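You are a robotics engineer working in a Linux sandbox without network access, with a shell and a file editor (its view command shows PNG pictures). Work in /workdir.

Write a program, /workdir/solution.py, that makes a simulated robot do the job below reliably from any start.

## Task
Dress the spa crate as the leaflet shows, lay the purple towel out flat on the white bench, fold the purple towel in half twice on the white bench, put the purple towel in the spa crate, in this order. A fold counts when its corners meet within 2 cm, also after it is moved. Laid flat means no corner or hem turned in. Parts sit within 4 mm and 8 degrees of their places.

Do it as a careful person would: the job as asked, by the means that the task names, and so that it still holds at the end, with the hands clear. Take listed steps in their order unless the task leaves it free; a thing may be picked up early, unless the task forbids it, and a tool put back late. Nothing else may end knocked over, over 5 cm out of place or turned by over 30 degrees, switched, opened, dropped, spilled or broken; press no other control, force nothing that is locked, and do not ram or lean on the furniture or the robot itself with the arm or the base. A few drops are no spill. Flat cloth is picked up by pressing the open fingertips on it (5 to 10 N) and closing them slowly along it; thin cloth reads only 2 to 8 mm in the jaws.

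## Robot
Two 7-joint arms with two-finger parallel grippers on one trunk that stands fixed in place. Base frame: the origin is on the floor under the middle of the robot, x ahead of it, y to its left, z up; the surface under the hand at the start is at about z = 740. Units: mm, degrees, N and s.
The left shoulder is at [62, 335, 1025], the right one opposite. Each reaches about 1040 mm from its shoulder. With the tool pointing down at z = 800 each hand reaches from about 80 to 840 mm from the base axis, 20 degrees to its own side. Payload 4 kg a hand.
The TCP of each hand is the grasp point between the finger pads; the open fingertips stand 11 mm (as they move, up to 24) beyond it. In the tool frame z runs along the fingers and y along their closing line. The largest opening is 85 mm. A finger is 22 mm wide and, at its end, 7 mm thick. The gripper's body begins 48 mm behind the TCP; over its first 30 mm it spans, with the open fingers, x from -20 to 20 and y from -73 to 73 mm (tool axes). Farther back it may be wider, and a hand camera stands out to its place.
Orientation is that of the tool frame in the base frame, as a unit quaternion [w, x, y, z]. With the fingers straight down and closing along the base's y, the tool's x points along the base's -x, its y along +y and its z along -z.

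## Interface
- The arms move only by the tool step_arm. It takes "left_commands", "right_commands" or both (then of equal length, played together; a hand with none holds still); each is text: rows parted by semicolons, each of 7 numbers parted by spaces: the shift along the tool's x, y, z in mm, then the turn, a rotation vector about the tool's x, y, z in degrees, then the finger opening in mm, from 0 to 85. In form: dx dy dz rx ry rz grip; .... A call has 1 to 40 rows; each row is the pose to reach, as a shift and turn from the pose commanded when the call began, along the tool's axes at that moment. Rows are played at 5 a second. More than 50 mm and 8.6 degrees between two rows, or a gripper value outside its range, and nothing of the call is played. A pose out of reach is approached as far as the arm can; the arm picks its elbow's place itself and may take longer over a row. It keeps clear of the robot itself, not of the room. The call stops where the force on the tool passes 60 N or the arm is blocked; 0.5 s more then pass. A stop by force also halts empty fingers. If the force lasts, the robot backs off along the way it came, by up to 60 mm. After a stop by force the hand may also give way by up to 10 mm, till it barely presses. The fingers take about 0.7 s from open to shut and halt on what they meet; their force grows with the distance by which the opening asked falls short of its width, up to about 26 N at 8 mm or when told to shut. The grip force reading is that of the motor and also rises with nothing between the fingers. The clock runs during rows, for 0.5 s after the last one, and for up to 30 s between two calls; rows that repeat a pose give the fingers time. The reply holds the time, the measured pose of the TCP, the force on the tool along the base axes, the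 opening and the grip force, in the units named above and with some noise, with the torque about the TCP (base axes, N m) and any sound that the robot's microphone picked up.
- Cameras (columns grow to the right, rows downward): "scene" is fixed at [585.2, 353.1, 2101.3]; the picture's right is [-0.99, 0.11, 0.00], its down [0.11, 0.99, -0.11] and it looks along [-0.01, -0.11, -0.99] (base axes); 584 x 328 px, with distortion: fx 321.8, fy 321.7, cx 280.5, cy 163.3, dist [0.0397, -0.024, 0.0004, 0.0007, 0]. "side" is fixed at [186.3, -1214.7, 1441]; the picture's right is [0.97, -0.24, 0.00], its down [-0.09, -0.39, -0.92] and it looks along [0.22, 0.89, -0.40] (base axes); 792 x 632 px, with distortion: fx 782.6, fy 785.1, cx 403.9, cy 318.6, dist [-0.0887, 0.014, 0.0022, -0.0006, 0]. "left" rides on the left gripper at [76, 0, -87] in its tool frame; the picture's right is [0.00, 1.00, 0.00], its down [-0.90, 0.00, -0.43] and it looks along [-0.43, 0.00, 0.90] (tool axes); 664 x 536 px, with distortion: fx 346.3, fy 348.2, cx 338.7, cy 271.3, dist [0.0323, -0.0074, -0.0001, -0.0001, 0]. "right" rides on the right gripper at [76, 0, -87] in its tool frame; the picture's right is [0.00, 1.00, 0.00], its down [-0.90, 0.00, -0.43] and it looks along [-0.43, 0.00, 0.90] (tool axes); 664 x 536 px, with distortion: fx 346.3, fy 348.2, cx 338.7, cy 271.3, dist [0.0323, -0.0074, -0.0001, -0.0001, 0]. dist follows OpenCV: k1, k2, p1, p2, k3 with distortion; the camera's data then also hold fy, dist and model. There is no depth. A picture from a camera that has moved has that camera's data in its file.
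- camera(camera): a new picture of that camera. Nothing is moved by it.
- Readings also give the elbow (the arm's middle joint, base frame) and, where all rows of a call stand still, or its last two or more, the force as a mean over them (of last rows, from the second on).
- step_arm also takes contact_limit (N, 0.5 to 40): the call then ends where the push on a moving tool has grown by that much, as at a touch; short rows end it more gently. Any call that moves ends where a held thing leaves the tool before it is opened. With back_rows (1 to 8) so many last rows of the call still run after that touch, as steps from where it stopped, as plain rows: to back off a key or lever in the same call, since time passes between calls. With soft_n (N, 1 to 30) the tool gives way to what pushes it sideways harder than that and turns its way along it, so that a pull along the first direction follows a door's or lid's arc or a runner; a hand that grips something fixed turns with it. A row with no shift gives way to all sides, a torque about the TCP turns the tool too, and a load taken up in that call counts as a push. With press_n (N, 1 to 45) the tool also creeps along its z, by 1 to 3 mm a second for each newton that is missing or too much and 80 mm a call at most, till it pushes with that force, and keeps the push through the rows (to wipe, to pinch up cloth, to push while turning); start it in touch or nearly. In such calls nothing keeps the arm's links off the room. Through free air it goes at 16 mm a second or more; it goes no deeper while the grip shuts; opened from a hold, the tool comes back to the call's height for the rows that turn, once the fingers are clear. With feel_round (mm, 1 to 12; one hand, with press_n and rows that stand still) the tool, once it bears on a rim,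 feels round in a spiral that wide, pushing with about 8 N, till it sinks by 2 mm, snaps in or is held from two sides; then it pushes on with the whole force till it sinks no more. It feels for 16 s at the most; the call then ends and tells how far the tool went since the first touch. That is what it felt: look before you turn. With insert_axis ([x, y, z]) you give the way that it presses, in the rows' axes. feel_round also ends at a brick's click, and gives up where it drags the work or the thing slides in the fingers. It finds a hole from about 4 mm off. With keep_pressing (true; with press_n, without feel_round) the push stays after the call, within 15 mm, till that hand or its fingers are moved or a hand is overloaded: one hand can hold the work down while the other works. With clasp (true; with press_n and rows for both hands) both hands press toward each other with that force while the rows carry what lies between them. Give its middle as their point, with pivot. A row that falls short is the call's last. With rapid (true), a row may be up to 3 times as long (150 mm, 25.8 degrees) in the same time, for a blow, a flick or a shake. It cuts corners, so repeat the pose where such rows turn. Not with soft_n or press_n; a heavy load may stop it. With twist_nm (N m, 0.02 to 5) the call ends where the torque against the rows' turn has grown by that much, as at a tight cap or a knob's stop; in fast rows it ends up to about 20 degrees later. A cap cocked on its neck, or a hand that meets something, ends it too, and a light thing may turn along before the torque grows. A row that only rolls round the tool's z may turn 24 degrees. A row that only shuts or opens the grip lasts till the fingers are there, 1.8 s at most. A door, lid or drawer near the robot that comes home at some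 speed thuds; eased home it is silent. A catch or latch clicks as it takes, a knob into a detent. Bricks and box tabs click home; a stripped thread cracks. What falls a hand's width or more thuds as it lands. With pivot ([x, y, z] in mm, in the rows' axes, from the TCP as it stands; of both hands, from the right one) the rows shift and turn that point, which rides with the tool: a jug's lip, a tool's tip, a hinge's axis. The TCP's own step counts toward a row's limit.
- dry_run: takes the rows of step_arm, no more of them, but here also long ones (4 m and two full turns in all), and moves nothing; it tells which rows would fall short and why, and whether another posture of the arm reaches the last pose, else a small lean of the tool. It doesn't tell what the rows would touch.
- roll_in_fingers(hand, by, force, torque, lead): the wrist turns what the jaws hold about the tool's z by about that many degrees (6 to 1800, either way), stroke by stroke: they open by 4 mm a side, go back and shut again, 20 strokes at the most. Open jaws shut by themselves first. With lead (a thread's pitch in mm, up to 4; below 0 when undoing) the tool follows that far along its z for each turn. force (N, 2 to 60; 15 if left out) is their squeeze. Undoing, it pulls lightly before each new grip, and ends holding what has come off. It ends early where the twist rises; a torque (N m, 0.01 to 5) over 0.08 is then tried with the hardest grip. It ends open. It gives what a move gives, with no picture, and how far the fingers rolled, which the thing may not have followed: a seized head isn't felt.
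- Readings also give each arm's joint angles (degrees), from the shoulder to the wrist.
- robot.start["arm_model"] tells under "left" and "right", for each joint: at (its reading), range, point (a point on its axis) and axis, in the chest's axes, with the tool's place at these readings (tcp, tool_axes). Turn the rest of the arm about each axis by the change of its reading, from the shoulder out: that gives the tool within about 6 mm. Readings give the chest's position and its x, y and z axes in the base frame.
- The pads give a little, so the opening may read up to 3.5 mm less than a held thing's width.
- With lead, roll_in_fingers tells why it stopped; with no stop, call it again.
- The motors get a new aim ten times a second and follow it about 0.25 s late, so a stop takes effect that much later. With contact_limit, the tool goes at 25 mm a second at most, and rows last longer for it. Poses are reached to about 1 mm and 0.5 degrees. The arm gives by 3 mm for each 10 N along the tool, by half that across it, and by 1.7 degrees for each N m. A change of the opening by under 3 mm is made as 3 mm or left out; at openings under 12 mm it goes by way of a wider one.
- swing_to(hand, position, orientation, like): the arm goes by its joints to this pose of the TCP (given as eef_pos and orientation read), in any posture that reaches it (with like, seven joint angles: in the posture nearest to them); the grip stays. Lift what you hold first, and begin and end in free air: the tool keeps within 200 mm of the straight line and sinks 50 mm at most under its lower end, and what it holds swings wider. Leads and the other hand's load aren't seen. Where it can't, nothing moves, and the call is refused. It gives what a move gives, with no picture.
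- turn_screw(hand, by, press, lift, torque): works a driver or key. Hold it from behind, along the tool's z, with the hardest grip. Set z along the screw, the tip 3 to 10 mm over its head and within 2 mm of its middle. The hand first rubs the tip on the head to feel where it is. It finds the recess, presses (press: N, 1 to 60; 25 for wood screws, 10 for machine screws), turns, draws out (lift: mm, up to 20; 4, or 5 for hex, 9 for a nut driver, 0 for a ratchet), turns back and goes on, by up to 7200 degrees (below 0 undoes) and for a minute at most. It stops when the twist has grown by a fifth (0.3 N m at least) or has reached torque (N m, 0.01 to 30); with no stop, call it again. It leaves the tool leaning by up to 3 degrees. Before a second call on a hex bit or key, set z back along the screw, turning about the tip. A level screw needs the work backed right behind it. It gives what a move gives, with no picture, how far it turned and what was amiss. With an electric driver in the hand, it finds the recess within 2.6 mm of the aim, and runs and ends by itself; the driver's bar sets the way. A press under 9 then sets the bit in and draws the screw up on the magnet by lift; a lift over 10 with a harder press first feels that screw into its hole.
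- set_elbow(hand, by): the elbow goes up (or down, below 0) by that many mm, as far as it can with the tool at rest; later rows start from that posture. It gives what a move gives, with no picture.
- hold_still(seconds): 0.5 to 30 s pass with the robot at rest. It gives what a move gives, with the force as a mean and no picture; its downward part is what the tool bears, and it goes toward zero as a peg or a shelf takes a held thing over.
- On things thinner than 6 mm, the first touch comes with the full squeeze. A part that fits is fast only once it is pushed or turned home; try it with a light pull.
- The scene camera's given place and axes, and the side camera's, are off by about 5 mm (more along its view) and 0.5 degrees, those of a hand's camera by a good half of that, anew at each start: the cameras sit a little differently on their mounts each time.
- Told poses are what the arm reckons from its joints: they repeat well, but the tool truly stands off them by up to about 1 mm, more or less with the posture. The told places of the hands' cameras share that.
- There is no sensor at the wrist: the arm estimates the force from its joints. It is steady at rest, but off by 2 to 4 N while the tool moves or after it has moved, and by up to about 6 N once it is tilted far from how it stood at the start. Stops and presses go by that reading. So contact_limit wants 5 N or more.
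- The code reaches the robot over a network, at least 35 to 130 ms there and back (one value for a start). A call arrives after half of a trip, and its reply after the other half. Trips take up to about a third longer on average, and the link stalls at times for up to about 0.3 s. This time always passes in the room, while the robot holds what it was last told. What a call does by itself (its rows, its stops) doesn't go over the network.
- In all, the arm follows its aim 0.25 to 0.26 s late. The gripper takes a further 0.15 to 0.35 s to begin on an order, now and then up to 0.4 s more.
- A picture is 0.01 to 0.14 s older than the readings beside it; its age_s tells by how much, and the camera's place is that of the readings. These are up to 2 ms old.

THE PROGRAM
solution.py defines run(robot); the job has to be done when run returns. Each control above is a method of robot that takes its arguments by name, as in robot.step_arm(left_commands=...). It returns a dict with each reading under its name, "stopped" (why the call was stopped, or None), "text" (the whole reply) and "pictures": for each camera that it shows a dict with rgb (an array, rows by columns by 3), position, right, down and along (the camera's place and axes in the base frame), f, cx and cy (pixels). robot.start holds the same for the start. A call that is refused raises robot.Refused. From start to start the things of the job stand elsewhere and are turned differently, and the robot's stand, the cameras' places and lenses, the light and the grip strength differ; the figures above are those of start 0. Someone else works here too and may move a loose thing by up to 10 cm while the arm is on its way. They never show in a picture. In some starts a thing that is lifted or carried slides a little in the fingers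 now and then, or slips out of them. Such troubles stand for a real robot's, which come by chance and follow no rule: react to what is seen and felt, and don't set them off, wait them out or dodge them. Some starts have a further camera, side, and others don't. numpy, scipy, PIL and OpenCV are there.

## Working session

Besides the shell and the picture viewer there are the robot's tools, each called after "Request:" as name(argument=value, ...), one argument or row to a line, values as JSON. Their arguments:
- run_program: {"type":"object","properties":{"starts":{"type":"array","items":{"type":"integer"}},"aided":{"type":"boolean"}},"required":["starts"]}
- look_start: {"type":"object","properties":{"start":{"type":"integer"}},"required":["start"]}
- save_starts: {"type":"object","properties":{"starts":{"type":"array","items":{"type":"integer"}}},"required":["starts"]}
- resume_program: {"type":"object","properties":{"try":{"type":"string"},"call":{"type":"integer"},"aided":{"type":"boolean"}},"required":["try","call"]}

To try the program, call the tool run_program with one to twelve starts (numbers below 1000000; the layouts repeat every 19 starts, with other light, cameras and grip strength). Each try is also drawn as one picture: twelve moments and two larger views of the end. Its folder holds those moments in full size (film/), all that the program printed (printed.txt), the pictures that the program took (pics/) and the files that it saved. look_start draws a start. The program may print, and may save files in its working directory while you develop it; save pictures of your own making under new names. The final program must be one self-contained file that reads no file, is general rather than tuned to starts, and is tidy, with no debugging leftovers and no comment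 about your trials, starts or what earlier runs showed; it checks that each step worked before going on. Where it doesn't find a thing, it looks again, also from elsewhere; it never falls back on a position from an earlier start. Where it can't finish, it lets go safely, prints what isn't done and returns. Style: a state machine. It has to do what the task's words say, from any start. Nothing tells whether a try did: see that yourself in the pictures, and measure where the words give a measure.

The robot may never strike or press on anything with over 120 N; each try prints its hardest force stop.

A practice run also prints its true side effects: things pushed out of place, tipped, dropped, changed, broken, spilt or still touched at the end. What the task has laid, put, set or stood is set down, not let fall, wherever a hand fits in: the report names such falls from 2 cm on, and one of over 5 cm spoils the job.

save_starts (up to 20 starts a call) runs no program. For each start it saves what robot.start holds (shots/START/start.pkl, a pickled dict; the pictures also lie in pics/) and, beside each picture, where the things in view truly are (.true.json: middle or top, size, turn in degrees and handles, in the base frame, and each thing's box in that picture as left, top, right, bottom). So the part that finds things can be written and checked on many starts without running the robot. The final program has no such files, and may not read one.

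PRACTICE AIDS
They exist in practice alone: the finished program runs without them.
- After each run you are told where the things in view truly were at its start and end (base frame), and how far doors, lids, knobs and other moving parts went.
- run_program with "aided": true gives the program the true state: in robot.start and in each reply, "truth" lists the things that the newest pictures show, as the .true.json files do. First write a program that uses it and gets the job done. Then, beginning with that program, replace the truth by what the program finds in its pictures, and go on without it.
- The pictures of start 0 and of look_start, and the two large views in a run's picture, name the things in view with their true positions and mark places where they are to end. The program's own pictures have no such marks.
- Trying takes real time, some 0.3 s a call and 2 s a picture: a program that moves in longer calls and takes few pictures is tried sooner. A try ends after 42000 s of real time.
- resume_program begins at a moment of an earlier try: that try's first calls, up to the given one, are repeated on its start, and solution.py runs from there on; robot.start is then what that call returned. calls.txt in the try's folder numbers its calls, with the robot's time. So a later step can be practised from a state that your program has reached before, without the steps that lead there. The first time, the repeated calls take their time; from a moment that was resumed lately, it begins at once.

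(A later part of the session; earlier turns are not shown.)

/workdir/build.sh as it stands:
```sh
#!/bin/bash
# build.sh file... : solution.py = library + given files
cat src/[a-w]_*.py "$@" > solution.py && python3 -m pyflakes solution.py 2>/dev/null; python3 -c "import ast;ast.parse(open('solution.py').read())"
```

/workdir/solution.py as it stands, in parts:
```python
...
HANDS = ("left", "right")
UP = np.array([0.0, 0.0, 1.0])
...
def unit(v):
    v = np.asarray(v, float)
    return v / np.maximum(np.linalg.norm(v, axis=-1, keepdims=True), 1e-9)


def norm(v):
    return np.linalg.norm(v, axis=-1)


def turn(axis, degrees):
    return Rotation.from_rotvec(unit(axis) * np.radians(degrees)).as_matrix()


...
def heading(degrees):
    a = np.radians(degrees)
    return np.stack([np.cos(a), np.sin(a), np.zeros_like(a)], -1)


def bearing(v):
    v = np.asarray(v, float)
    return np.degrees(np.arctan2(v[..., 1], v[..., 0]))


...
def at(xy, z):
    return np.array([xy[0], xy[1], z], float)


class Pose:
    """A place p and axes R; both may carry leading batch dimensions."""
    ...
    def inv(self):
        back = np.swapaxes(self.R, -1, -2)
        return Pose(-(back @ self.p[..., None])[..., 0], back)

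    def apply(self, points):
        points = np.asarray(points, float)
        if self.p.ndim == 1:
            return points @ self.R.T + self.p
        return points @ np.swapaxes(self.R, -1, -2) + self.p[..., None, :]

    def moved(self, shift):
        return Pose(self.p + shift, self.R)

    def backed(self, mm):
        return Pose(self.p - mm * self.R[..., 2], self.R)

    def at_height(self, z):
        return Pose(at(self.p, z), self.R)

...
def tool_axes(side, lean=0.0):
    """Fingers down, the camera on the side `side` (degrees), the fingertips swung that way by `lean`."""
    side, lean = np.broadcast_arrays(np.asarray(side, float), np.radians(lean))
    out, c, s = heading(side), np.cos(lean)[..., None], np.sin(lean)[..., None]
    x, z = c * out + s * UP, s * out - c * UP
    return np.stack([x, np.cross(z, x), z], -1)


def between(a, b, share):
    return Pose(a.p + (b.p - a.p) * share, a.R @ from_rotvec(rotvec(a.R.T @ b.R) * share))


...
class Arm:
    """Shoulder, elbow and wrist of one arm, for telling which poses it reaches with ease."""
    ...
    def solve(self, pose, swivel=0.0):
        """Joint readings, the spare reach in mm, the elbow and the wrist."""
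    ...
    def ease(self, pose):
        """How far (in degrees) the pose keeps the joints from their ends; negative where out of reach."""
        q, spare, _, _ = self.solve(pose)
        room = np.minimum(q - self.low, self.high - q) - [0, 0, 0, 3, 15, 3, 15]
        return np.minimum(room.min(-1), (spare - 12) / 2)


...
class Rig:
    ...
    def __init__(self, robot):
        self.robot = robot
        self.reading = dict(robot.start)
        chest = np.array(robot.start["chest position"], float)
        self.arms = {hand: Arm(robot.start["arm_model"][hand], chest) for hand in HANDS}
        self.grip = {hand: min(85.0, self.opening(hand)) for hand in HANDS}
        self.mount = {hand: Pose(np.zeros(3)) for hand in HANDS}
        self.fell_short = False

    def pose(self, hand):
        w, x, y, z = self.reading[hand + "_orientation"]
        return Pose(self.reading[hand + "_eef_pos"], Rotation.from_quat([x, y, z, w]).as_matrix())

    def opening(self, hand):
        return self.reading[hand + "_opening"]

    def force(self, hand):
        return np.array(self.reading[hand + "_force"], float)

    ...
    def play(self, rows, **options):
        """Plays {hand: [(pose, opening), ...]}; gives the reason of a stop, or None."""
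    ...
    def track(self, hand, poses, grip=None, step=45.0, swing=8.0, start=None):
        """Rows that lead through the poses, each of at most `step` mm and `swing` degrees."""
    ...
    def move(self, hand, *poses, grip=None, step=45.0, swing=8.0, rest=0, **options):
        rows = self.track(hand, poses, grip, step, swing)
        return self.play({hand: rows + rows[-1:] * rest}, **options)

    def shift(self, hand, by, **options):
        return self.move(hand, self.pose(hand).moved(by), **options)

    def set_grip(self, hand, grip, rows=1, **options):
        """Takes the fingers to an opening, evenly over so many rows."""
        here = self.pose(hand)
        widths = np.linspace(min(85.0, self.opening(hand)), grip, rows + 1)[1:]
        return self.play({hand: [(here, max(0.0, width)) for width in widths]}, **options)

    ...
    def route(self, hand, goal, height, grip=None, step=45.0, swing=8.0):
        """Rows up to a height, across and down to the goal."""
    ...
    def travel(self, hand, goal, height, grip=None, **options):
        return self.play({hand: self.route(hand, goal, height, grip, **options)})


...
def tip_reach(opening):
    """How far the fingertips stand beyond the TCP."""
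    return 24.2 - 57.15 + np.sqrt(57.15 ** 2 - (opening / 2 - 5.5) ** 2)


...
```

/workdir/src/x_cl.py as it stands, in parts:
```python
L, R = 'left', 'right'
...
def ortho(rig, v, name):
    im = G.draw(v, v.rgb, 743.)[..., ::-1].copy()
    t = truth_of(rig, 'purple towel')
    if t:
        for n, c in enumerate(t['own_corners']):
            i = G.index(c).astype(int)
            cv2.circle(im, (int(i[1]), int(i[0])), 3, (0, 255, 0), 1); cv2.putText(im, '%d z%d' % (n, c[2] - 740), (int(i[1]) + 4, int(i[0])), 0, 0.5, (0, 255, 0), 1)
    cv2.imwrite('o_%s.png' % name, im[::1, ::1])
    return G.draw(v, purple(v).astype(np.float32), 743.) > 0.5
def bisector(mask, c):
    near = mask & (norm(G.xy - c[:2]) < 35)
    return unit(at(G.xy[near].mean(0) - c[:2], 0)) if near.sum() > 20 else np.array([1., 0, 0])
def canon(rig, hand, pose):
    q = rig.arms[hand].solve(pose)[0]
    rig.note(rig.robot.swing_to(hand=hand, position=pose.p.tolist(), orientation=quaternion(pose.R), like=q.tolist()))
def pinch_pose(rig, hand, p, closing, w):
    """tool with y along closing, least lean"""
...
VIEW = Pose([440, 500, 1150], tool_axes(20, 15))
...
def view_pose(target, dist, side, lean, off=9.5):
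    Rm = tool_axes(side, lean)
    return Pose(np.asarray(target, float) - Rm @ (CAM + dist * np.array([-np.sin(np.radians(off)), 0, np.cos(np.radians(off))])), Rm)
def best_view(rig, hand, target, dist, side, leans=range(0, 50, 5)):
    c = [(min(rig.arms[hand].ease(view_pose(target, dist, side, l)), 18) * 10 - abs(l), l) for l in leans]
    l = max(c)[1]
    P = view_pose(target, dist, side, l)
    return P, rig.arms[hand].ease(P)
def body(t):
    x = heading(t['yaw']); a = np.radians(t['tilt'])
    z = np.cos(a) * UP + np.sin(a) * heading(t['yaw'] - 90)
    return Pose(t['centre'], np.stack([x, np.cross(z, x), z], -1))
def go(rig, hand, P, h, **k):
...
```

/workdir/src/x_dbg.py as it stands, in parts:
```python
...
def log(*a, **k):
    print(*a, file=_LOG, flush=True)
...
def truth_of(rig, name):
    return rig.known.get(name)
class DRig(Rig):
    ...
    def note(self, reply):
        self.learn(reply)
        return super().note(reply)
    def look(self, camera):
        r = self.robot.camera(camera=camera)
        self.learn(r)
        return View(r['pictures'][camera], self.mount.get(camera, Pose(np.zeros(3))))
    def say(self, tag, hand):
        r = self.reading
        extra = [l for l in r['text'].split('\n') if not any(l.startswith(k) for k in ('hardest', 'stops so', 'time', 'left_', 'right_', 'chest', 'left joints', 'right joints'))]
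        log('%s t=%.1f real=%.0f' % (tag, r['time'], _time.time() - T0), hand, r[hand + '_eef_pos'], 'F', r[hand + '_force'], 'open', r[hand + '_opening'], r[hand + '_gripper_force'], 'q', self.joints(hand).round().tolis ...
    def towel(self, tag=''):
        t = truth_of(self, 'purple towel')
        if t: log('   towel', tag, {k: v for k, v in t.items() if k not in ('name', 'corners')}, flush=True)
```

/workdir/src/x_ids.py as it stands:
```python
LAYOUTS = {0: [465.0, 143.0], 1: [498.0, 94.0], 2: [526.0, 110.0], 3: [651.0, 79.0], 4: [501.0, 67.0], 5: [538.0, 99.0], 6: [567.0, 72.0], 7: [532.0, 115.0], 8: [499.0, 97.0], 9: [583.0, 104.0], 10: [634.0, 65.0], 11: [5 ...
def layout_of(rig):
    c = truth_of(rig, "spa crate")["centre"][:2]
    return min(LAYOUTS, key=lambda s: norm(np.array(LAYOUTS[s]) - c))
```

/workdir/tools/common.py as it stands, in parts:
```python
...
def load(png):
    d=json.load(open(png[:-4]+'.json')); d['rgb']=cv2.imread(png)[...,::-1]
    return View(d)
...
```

View /workdir/work/a.png

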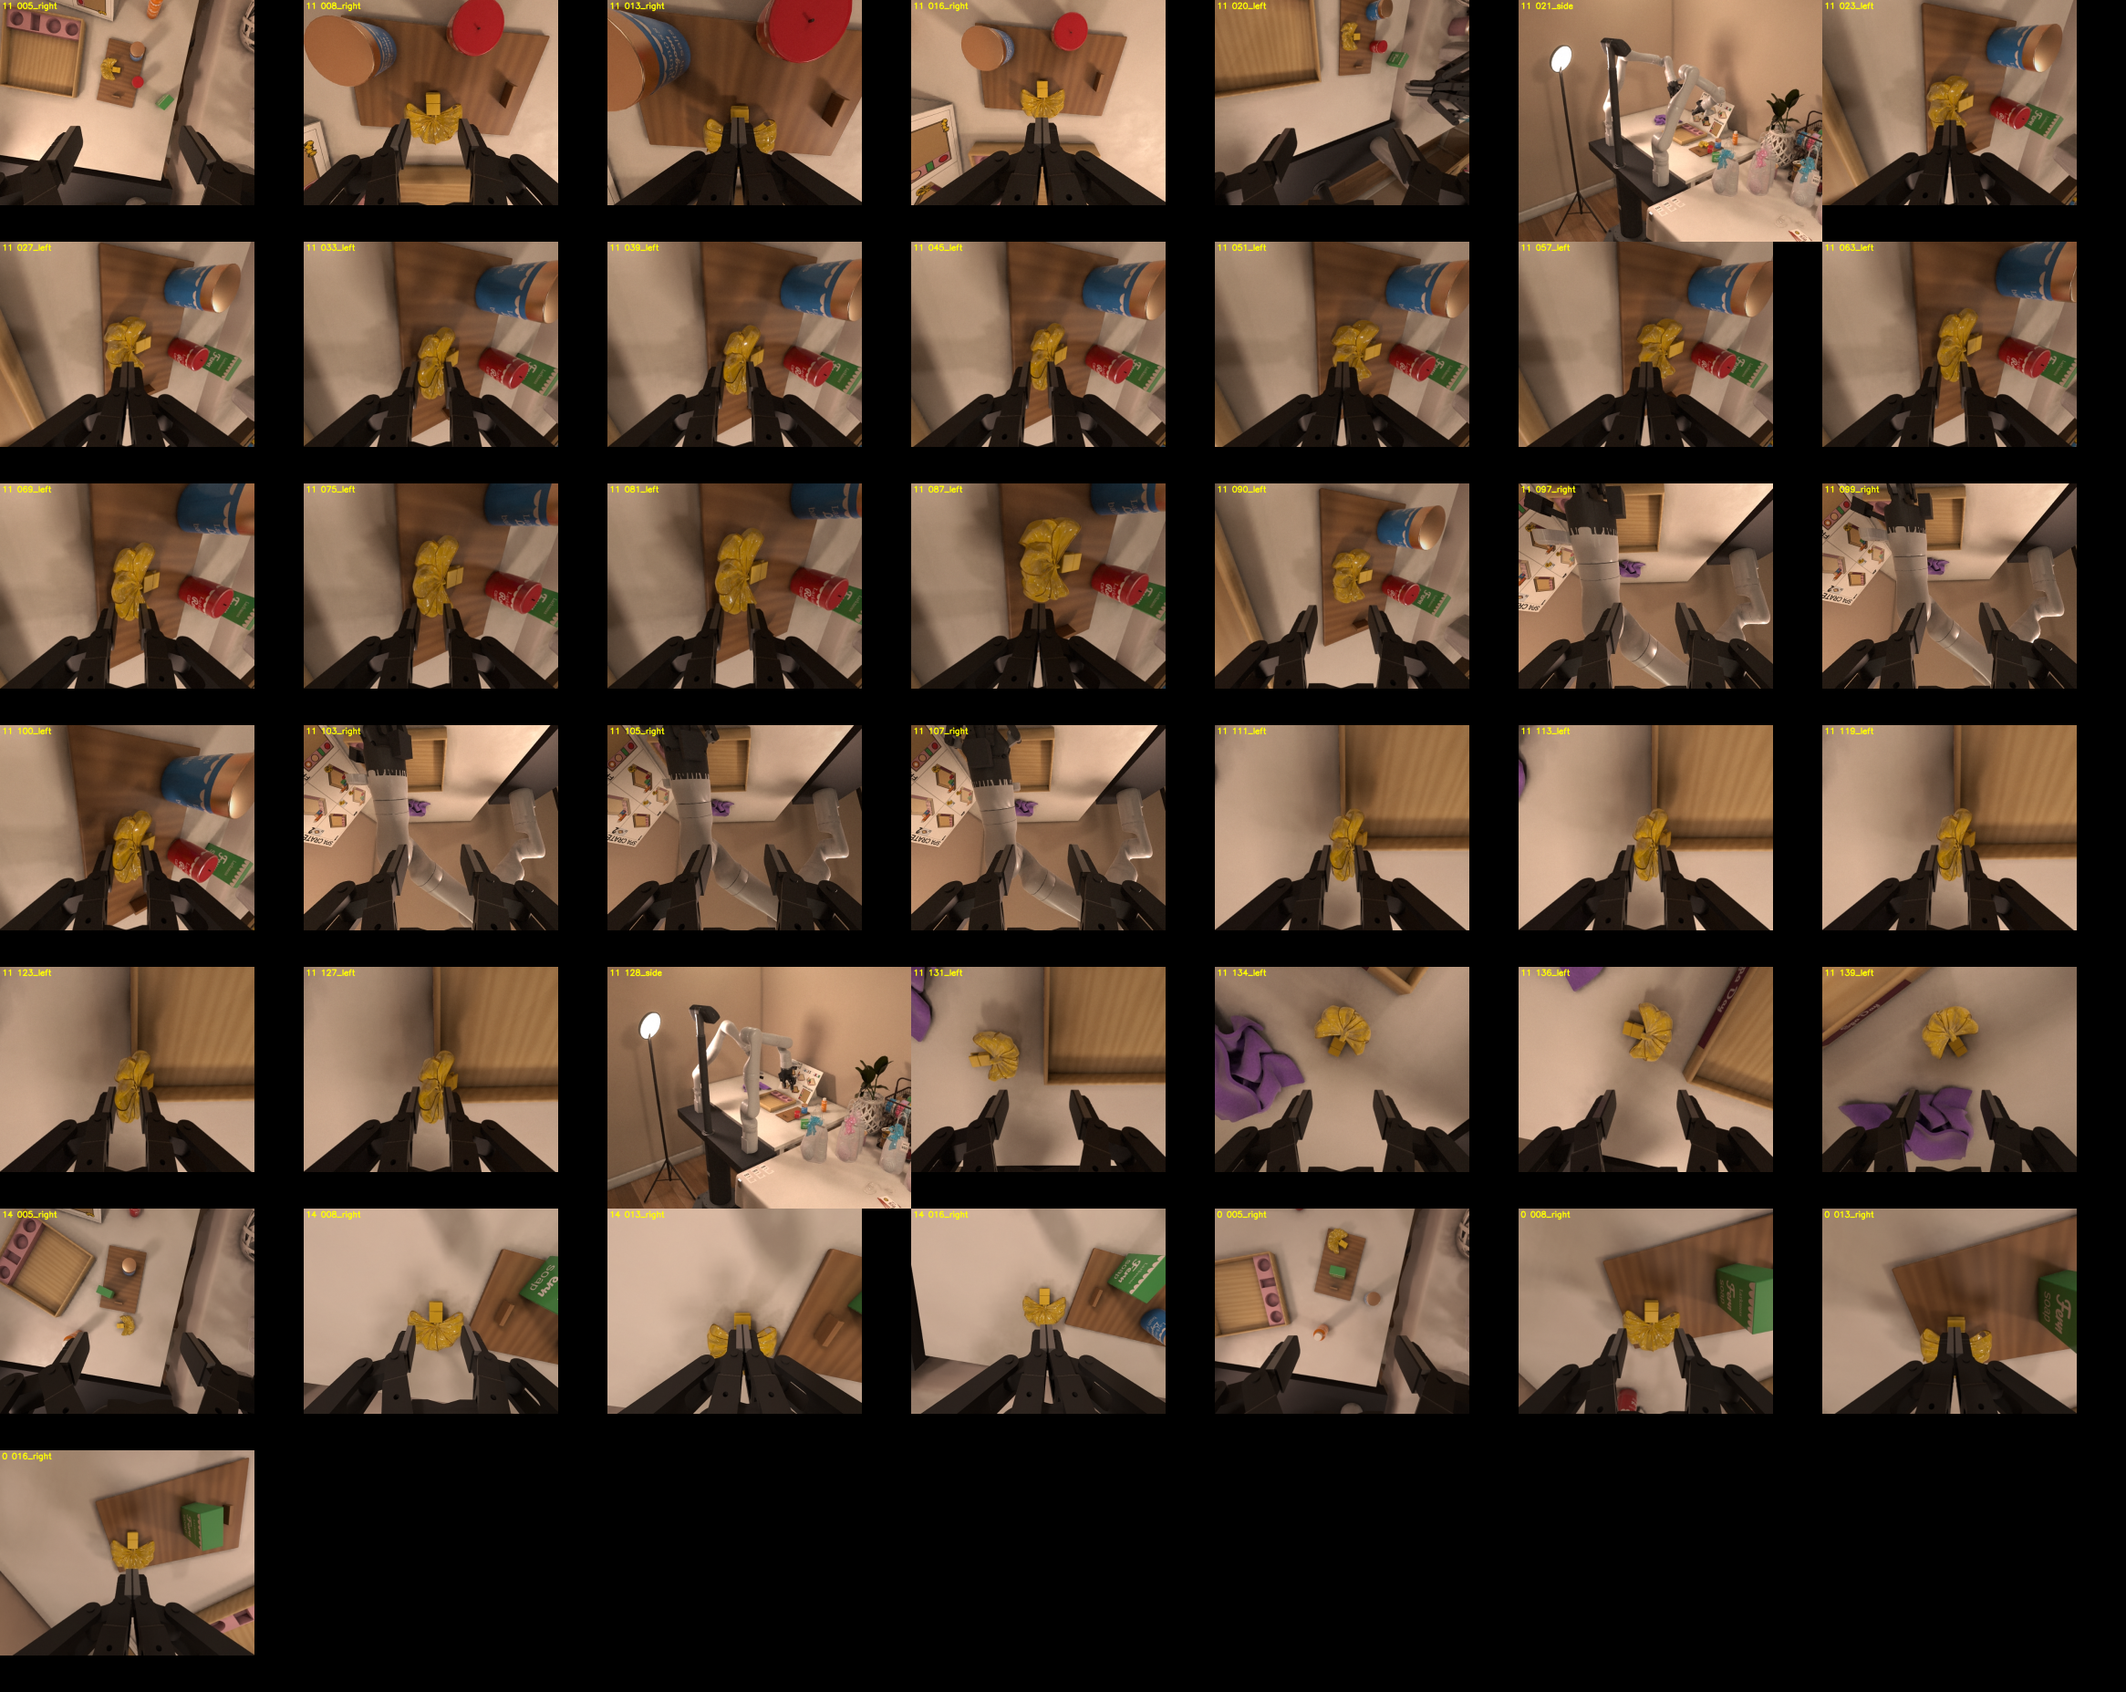

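```bash
cd /workdir; cat > src/x_bow.py <<'E'

def brief(rig, tag, *hs):
    for h in hs:
        log(tag, 't%.0f' % rig.reading['time'], h[0], rig.pose(h).p, 'F', rig.force(h), 'open', rig.opening(h), rig.reading[h + '_gripper_force'], (rig.reading['stopped'] or '')[:70], 'SHORT' if rig.fell_short else '', 'LEANT' if 'leant' in rig.reading['text'] else '')
def bow_test(rig, n):
    robot = rig.robot
    def bow(tag):
        t = truth_of(rig, 'yellow clip bow')
        log('   bow', tag, t['centre'], t['yaw'], t['tilt'])
        return body(t)
    canon(rig, L, Pose([420, 500, 1100], tool_axes(0, 10)))
    canon(rig, R, Pose([480, -230, 1150], tool_axes(10, 20))); rig.look(R)
    B = bow('start'); yaw = bearing(B.R[:, 0])
    lean, zoff, shut = {9: (52, 0, 0), 11: (55, 3, 0), 14: (60, 0, 0), 1: (55, -3, 0)}[n]
    def gp(B): return Pose(B.apply([0, 0, zoff]) + [0, 0, 9], tool_axes(bearing(B.R[:, 0]) + 90, lean))
    P = gp(B); log('ease', rig.arms[R].ease(P))
    go(rig, R, P.moved([0, 0, 70]), 920, grip=85); rig.look(R); B = bow('above'); P = gp(B)
    rig.move(R, P, step=15, contact_limit=8); brief(rig, 'at bow', R); rig.look(R); bow('around')
    rig.set_grip(R, 56, rows=4); brief(rig, 'half', R); rig.set_grip(R, shut); rig.move(R, rig.pose(R), rest=1); brief(rig, 'shut', R); rig.look(R); B = bow('held')
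    rig.shift(R, [0, 0, 110], step=25); brief(rig, 'lifted', R); rig.look(R); B = bow('lifted')
    if rig.opening(R) < 30: return
    G = B.inv() @ rig.pose(R); log('grasp', G.p.round(1))
    spot = np.array([520., -60, 950])
    cands = [(rig.arms[L].ease(view_pose(spot - [0, 0, 20], 220, s, l, 22)), s, l) for s in range(-90, 1, 15) for l in (70, 80)]
    e, s, l = max(c for c in cands); PL = view_pose(spot - [0, 0, 20], 220, s, l, 22); log('left view', e, s, l)
    first = True
    for y in (s, s - 45, s - 90, s + 45, s + 90, s + 135, s + 180):
        P = Pose(spot, turn(UP, y)) @ G
        e = rig.arms[R].ease(P); log('show', y, e)
        if e < 12: continue
        go(rig, R, P, 900)
        if first: go(rig, L, PL.backed(60), 1050); rig.move(L, PL); first = False
        rig.look(L); bow('shown %d' % y)
    rig.move(L, rig.pose(L).backed(60).moved([0, 0, 100]))
    go(rig, L, Pose([380, 560, 1100], tool_axes(40, 10)), 1050); rig.look(R)
    crate = body(truth_of(rig, 'spa crate'))
    goals = [crate @ Pose([104, -127.5, 18 + 35], turn(UP, f)) for f in (0, 180)]
    f = 0 if rig.arms[R].ease(goals[0] @ G) > 10 else 1; goal = goals[f]
    log('goal', f, goal.p.round(), [rig.arms[R].ease(g @ G) for g in goals])
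    go(rig, R, (goal @ G).moved([0, 0, 10]), 930); rig.look(R); B = bow('above')
    crate = body(truth_of(rig, 'spa crate')); goal = crate @ Pose([104, -127.5, 18 + 35], turn(UP, f * 180))
    rig.shift(R, at(goal.p - B.p, 0)); rig.look(R); bow('aligned')
    rig.shift(R, [0, 0, -7])
    if n in (9, 14):
        rig.note(robot.step_arm(right_commands='; '.join(['0 0 0 0 0 0 0'] * 10), press_n=20, feel_round=5, insert_axis=(-UP @ rig.pose(R).R).tolist()))
        rig.say('felt', R); log(rig.reading['text'][-500:])
    else:
        for k in range(1, 13):
            s = rig.shift(R, [0, 0, -3], rest=2); brief(rig, 'push', R)
            if k % 3 == 0: rig.look(R); bow('push')
            if rig.force(R)[2] > 30 or s: break
    rig.look(R); bow('pushed'); log('crate', truth_of(rig, 'spa crate'))
    rig.set_grip(R, 85, rows=4); rig.shift(R, [0, 0, 70], step=20); rig.look(R); B = bow('released')
    for side in (-40, 20, 80):
        P, e = best_view(rig, R, B.p, 200, side)
        if e > 10: go(rig, R, P, 900); rig.look(R)
    if B.p[2] < 770: return
    P = max((Pose(B.p + [0, 0, 35 + 24 + 10], tool_axes(bearing(B.R[:, 0]) + s)) for s in (0, 90, 180, 270)), key=rig.arms[R].ease)
    go(rig, R, P, 900, grip=0); rig.move(R, P.moved([0, 0, -8]))
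    for k in range(10):
        s = rig.shift(R, [0, 0, -3], rest=2); brief(rig, 'press', R)
        if rig.force(R)[2] > 35 or s: break
    rig.shift(R, [0, 0, 70]); rig.look(R); bow('pressed')
E
cat > exp.py <<'E'

def tilted(side, lean, toward):
    return turn(np.cross(heading(toward), UP), lean) @ tool_axes(side)
def tip_pose(p, Rm, w=0):
    """tips at p (lowest edge)"""
    return Pose(np.asarray(p, float) + [0, 0, 11 * abs(Rm[2, 0])] - tip_reach(w) * Rm[:, 2], Rm)
def corners(rig): return np.array(truth_of(rig, 'purple towel')['own_corners'])
def tw(rig, tag):
    t = truth_of(rig, 'purple towel'); log('   towel', tag, np.array(t['own_corners']).astype(int).tolist(), t['lies_open'], t['top_z'])
def pinch2(rig, plan, depth=2.5, height=880):
    rig.play({h: rig.route(h, P.moved([0, 0, 30]), height, grip=w) for h, (P, w) in plan.items()})
    if rig.fell_short:
        for h, (P, w) in plan.items(): go(rig, h, P.moved([0, 0, 30]), height, grip=w)
    rig.play({h: rig.track(h, [P.moved([0, 0, 10]), P.moved([0, 0, 3 - depth])], step=7) + [(P.moved([0, 0, 3 - depth]), w)] * 2 for h, (P, w) in plan.items()})
    brief(rig, 'pressed', *plan)
    rows = {}
    for h, (P, w) in plan.items():
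        here = rig.pose(h)
        rows[h] = [(here.moved(-(tip_reach(g) - tip_reach(w)) * P.R[:, 2] + [0, 0, 0.05 * k]), g) for k, g in enumerate([*np.arange(w - 7, 13.9, -7), 0, 0, 0])]
    rig.play(rows)
    brief(rig, 'shut', *plan)
def both(rig, paths, step=25):
    """paths: hand -> list of poses (same count); synchronised"""
    rows = {h: [] for h in paths}; last = {h: rig.pose(h) for h in paths}
    for k in range(len(next(iter(paths.values())))):
        cnt = max(len(rig.track(h, [paths[h][k]], step=step, start=last[h])) for h in paths)
        for h in paths:
            rows[h] += [(between(last[h], paths[h][k], i / cnt), rig.grip[h]) for i in range(1, cnt + 1)]; last[h] = paths[h][k]
    for h in paths:
        e = min(rig.arms[h].ease(p) for p, g in rows[h])
        if e < 8: log('  low ease', h, e)
    s = rig.play(rows)
    if s: log('  STOP', s, rig.reading['text'][-200:].replace('\n', '|'))
    return s
def stretch(rig, u, near, far):
    for k in range(12):
        d = norm(rig.pose(L).p + 20 * rig.pose(L).R[:, 2] - rig.pose(R).p - 20 * rig.pose(R).R[:, 2])
        pull = (rig.force(R) - rig.force(L)) @ u / 2
        log('  span %.0f pull %.1f' % (d, pull), rig.opening(L), rig.opening(R))
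        if k == 0: zero = pull
        if pull - zero > 3 or d > far: break
        rig.play({L: rig.track(L, [rig.pose(L).moved(u * 8)], step=10) * 3})
def cloth_test(rig, n, var):
    HOME_R = Pose([400, -60, 1050], tool_axes(45, 10))
    canon(rig, L, VIEW); canon(rig, R, HOME_R)
    m = ortho(rig, rig.look(L), '0'); tw(rig, 'start')
    k = corners(rig); d = bisector(m, k[2])
    pinch2(rig, {L: (pinch_pose(rig, L, k[2] + 12 * d, d, 42), 42)}); rig.look(L)
    rig.shift(L, [0, 0, 60], step=20)
    rig.travel(L, tip_pose([390, 440, 1280], tilted(-30, 45, 15)), 0, step=35); brief(rig, 'hang', L); rig.look('side'); tw(rig, 'hang')
    both(rig, {L: [tip_pose([385, 425, 1225], tilted(-35, 40, 15)), tip_pose([440, 480, 1205], tilted(-35, 35, 25)), tip_pose([620, 650, 980], tilted(-45, 15, 30))]}, step=30)
    brief(rig, 'kite', L)
    RV = view_pose([420, 440, 740], 330, 55, 40)
    go(rig, R, RV, 1000); m = ortho(rig, rig.look(R), '1'); tw(rig, 'kite')
    k = corners(rig); d = bisector(m, k[0])
    pinch2(rig, {R: (pinch_pose(rig, R, k[0] + 24 * d, np.cross(UP, d), 35), 35)}); rig.look(R)
    rig.shift(R, [0, 0, 50], step=20); brief(rig, 'up', R)
    u, w = heading(45.), heading(-45.)
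    B = np.array([520., 390, 740]); C = B - 145 * u
    def pair(c, span, lr, ll): return {R: [tip_pose(c, tilted(45, lr, 60))], L: [tip_pose(c + span * u, tilted(-45, ll, 30))]}
    both(rig, pair(C + 10 * w + 275 * UP, 430, 35, 25)); rig.look('side'); tw(rig, 'tri')
    stretch(rig, u, 430, 485); rig.look('side'); tw(rig, 'taut')
    span = norm(rig.pose(L).p + 24 * rig.pose(L).R[:, 2] - rig.pose(R).p - 24 * rig.pose(R).R[:, 2]) - 6
    legs = [pair(C + 10 * w + 215 * UP, span, 35, 25), pair(C - 40 * w + 190 * UP, span, 35, 25), pair(C - 215 * w + 15 * UP, span, 22, 20)]
    both(rig, {h: [g[h][0] for g in legs] for h in HANDS}); brief(rig, 'M', L, R)
    rig.set_grip(R, 40); rig.shift(R, [0, 0, 60])
    RV = view_pose([480, 480, 740], 380, 55, 45)
    go(rig, R, RV, 900); m = ortho(rig, rig.look(R), '2'); tw(rig, 'M')
    k = corners(rig); d = bisector(m, k[1]); c = heading(150.)
    pinch2(rig, {R: (pinch_pose(rig, R, k[1] + 14 * d, c, 42), 42)}); rig.look(R)
    both(rig, {R: [rig.pose(R).moved([0, 0, 50])], L: [rig.pose(L).moved([0, -10, 50])]}); brief(rig, 'up', R, L)
    u = heading(90.); y0 = 350
    def edge(x, z, span, lr, toward=75): return {R: [tip_pose([x, y0, z], tilted(90, lr, toward))], L: [tip_pose([x, y0 + span, z], tilted(-60 if var else -90, 15, 80))]}
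    both(rig, edge(520, 1050, 350, 40, 65)); rig.look('side'); tw(rig, 'sheet')
    stretch(rig, u, 350, 405); rig.look('side'); tw(rig, 'taut')
    span = norm(rig.pose(L).p + 24 * rig.pose(L).R[:, 2] - rig.pose(R).p - 24 * rig.pose(R).R[:, 2]) - 4
    legs = [edge(555, 1030, span, 42, 62), edge(550, 1000, span, 40, 62), edge(500, 975, span, 38, 70), edge(285, 760, span, 15, 90), edge(250, 744, span, 15, 90)]
    both(rig, {h: [g[h][0] for g in legs] for h in HANDS}); brief(rig, 'laid', L, R); rig.look(L); rig.look(R)
    def release(hs, out):
        rig.play({h: [(rig.pose(h), 30)] for h in hs})
        rig.play({h: rig.track(h, [rig.pose(h).moved(out + [0, 0, 4]), rig.pose(h).moved(out + [0, 0, 80])], step=20) for h in hs})
    release(HANDS, np.array([-20., 0, 0]) * var)
    def survey(tag):
        if rig.pose(R).p[1] > 100: go(rig, R, HOME_R, 950)
        go(rig, L, Pose([360, 520, 1130], tool_axes(0, 10)), 900, grip=85)
        m = ortho(rig, rig.look(L), tag); tw(rig, tag); return corners(rig)
    k = survey('3flat')
    if truth_of(rig, 'purple towel')['lies_open'] < 0.85: return
    # first fold: the near edge (2, 1) goes onto the far edge (3, 0)
    a = unit(at(k[0] + k[3] - k[1] - k[2], 0)); b = unit(at(k[2] + k[3] - k[1] - k[0], 0)); s = bearing(b)
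    inset = 8 if var else 22
    pr, pl = at(k[1] + inset * a + 22 * b, 740), at(k[2] + inset * a - 22 * b, 740)
    qr, ql = at(k[0] - 12 * a + 22 * b, 740), at(k[3] - 12 * a - 22 * b, 740)
    RL = tool_axes(s + 180, -12)
    pinch2(rig, {R: (tip_pose(pr, tool_axes(s, 15), 35), 35), L: (tip_pose(pl, RL, 35), 35)}); rig.look(L); rig.look(R)
    path = [(0.05, 25), (0.5, 125), (0.9, 45), (1.0, 9)]
    both(rig, {R: [tip_pose(pr + f * (qr - pr) + z * UP, tool_axes(s, 15 + 18 * min(1, 1.5 * f))) for f, z in path], L: [tip_pose(pl + f * (ql - pl) + z * UP, RL) for f, z in path]}, step=20)
    brief(rig, 'folded', L, R); rig.look(L); rig.look(R); tw(rig, 'held')
    release(HANDS, 15 * a)
    k = survey('4fold')
    if max(norm(k[0] - k[1]), norm(k[2] - k[3])) > 45: return
    b = unit(at(k[2] + k[3] - k[1] - k[0], 0)); a = np.cross(b, UP)
    p = at((k[0] + k[1]) / 2 - 62 * a + inset * b, 740); q = at((k[2] + k[3]) / 2 - 62 * a - 12 * b, 740)
    RL = tool_axes(bearing(a))
    pinch2(rig, {L: (tip_pose(p, RL, 42), 42)}); rig.look(L)
    path = [(0.03, 25, 0), (0.5, 195, 0), (0.9, 60, 25), (1.0, 18, 30)]
    both(rig, {L: [tip_pose(p + f * (q - p) + z * UP, tilted(bearing(a), l, 90)) for f, z, l in path]}, step=20)
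    brief(rig, 'folded', L); rig.look(L); tw(rig, 'held')
    release([L], 0 * b)
    survey('5fold')
def run(robot):
    rig = DRig(robot)
    n = layout_of(rig)
    rig.move(R, rig.pose(R).at_height(1150), Pose([450, -230, 1150], rig.pose(R).R)) if rig.pose(R).p[1] < -350 else None
    if n in (9, 11, 14, 1): bow_test(rig, n)
    else: cloth_test(rig, n, n % 2)
E
./build.sh src/x_dbg.py src/x_ids.py src/x_cl.py src/x_bow.py exp.py
cat > /tmp/z.py <<'E'
import os; os.chdir('/tmp')
exec(open('/workdir/solution.py').read())
import pickle
st=pickle.load(open('/workdir/shots/0/start.pkl','rb'))
A={h:Arm(st['arm_model'][h],np.array(st['chest position'])) for h in HANDS}
def t(h,P): print(h,P.p.round(),round(float(A[h].ease(P))),A[h].solve(P)[0].round())
t(L,tip_pose([390, 440, 1280], tilted(-30, 45, 15))); t(L,tip_pose([385, 425, 1225], tilted(-35, 40, 15))); t(L,tip_pose([440, 480, 1205], tilted(-35, 35, 25))); t(L,tip_pose([620, 650, 980], tilted(-45, 15, 30)))
t(R,view_pose([420, 440, 740], 330, 55, 40)); t(R,view_pose([480, 480, 740], 380, 55, 45))
u, w = heading(45.), heading(-45.)
B = np.array([520., 390, 740]); C = B - 145 * u
def pair(c, span, lr, ll): return {R: [tip_pose(c, tilted(45, lr, 60))], L: [tip_pose(c + span * u, tilted(-45, ll, 30))]}
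for g in [pair(C + 10 * w + 275 * UP, 480, 35, 25),pair(C - 40 * w + 190 * UP, 480, 35, 25), pair(C - 215 * w + 15 * UP, 480, 22, 20)]:
    for h in g: t(h,g[h][0])
y0=350
for var in (0,1):
  def edge(x, z, span, lr, toward=75): return {R: [tip_pose([x, y0, z], tilted(90, lr, toward))], L: [tip_pose([x, y0 + span, z], tilted(-60 if var else -90, 15, 80))]}
  for g in [edge(520, 1050, 400, 40, 65),edge(555, 1030, 400, 42, 62),edge(500, 975, 400, 38, 70),edge(250, 744, 400, 15, 90)]:
    for h in g: t(h,g[h][0])
t(R,tip_pose([505,355,750],tool_axes(90,33))); t(L,tip_pose([245,735,740],tool_axes(270,-12))); t(L,Pose([360, 520, 1130], tool_axes(0, 10)))
E
python3 /tmp/z.py
```

```text
left [ 374.  436. 1302.] 47 [-26. -25.  -0.  94.  -8.  67.  56.]
left [ 370.  421. 1248.] 41 [-19. -25.  -0. 101.  -3.  65.  54.]
left [ 428.  474. 1228.] 48 [-19. -13.   0.  94.   4.  64.  53.]
left [ 615.  647. 1004.] 50 [-30.  36.   0.  65.   0.  64.  75.]
right [323. 301. 909.] 48 [ 72.  38.   0.  94.  51.  14. -64.]
right [358. 306. 934.] 47 [ 69.  37.   0.  95.  67.  11. -77.]
right [ 418.  269. 1041.] 67 [ 59.  31.  -0.  75.  -1.  38. -13.]
left [ 755.  615. 1038.] 18 [-21.  47.  -0.  42.   4.  67.  65.]
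right [382. 304. 956.] 61 [ 64.  38.  -0.  81.   5.  27. -23.]
left [720. 650. 953.] 43 [-25.  46.   0.  60.   3.  49.  69.]
right [261. 432. 781.] 23 [ 78.  67.  -0.  46.   9.  46. -38.]
left [598. 775. 778.] 64 [-41.  55.  -0.  73.  -7.  32.  92.]
right [ 513.  336. 1075.] 24 [ 53.  45.  -0.  47. -10.  49.  41.]
left [ 519.  744. 1076.] 33 [-37.  35.   0.  54.  10.  80. 126.]
right [ 547.  336. 1054.] 25 [ 51.  47.   0.  48. -11.  44.  44.]
left [ 554.  744. 1056.] 26 [-35.  40.   0.  48.  11.  81. 124.]
right [ 495.  336. 1000.] 37 [ 53.  46.  -0.  56. -16.  41.  46.]
left [ 499.  744. 1001.] 35 [-38.  34.  -0.  70.  11.  66. 125.]
right [250. 344. 770.] 49 [72. 59. -0. 64. -7. 43. 22.]
left [249. 744. 770.] 22 [-62.  38.   0. 120.  28.  10. 125.]
right [ 513.  336. 1075.] 24 [ 53.  45.  -0.  47. -10.  49.  41.]
left [ 519.  744. 1075.] 33 [-37.  35.   0.  54.  10.  80.  96.]
right [ 547.  336. 1054.] 25 [ 51.  47.   0.  48. -11.  44.  44.]
left [ 554.  744. 1055.] 26 [-35.  40.   0.  49.  11.  81.  94.]
right [ 495.  336. 1000.] 37 [ 53.  46.  -0.  56. -16.  41.  46.]
left [ 499.  744. 1000.] 49 [-38.  34.  -0.  70.  11.  65.  95.]
right [250. 344. 770.] 49 [72. 59. -0. 64. -7. 43. 22.]
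left [249. 744. 769.] 22 [-62.  38.   0. 120.  28.   9.  95.]
right [505. 342. 776.] 26 [ 49.  69.  -0.  48. -33.  42.  62.]
left [245. 730. 766.] 23 [-61.  38.  -0. 119.  24.  14. 128.]
left [ 360.  520. 1130.] 34 [-38.  -0.  -0.  92.  -6.  80.  38.]
```

```bash
cd /workdir; sed -i 's/B = np.array(\[520., 390, 740\])/B = np.array([520., 368, 740])/; s/pair(C - 215 \* w + 15 \* UP/pair(C - 195 * w + 25 * UP/' exp.py; ./build.sh src/x_dbg.py src/x_ids.py src/x_cl.py src/x_bow.py exp.py
```

```text
(no output)
```

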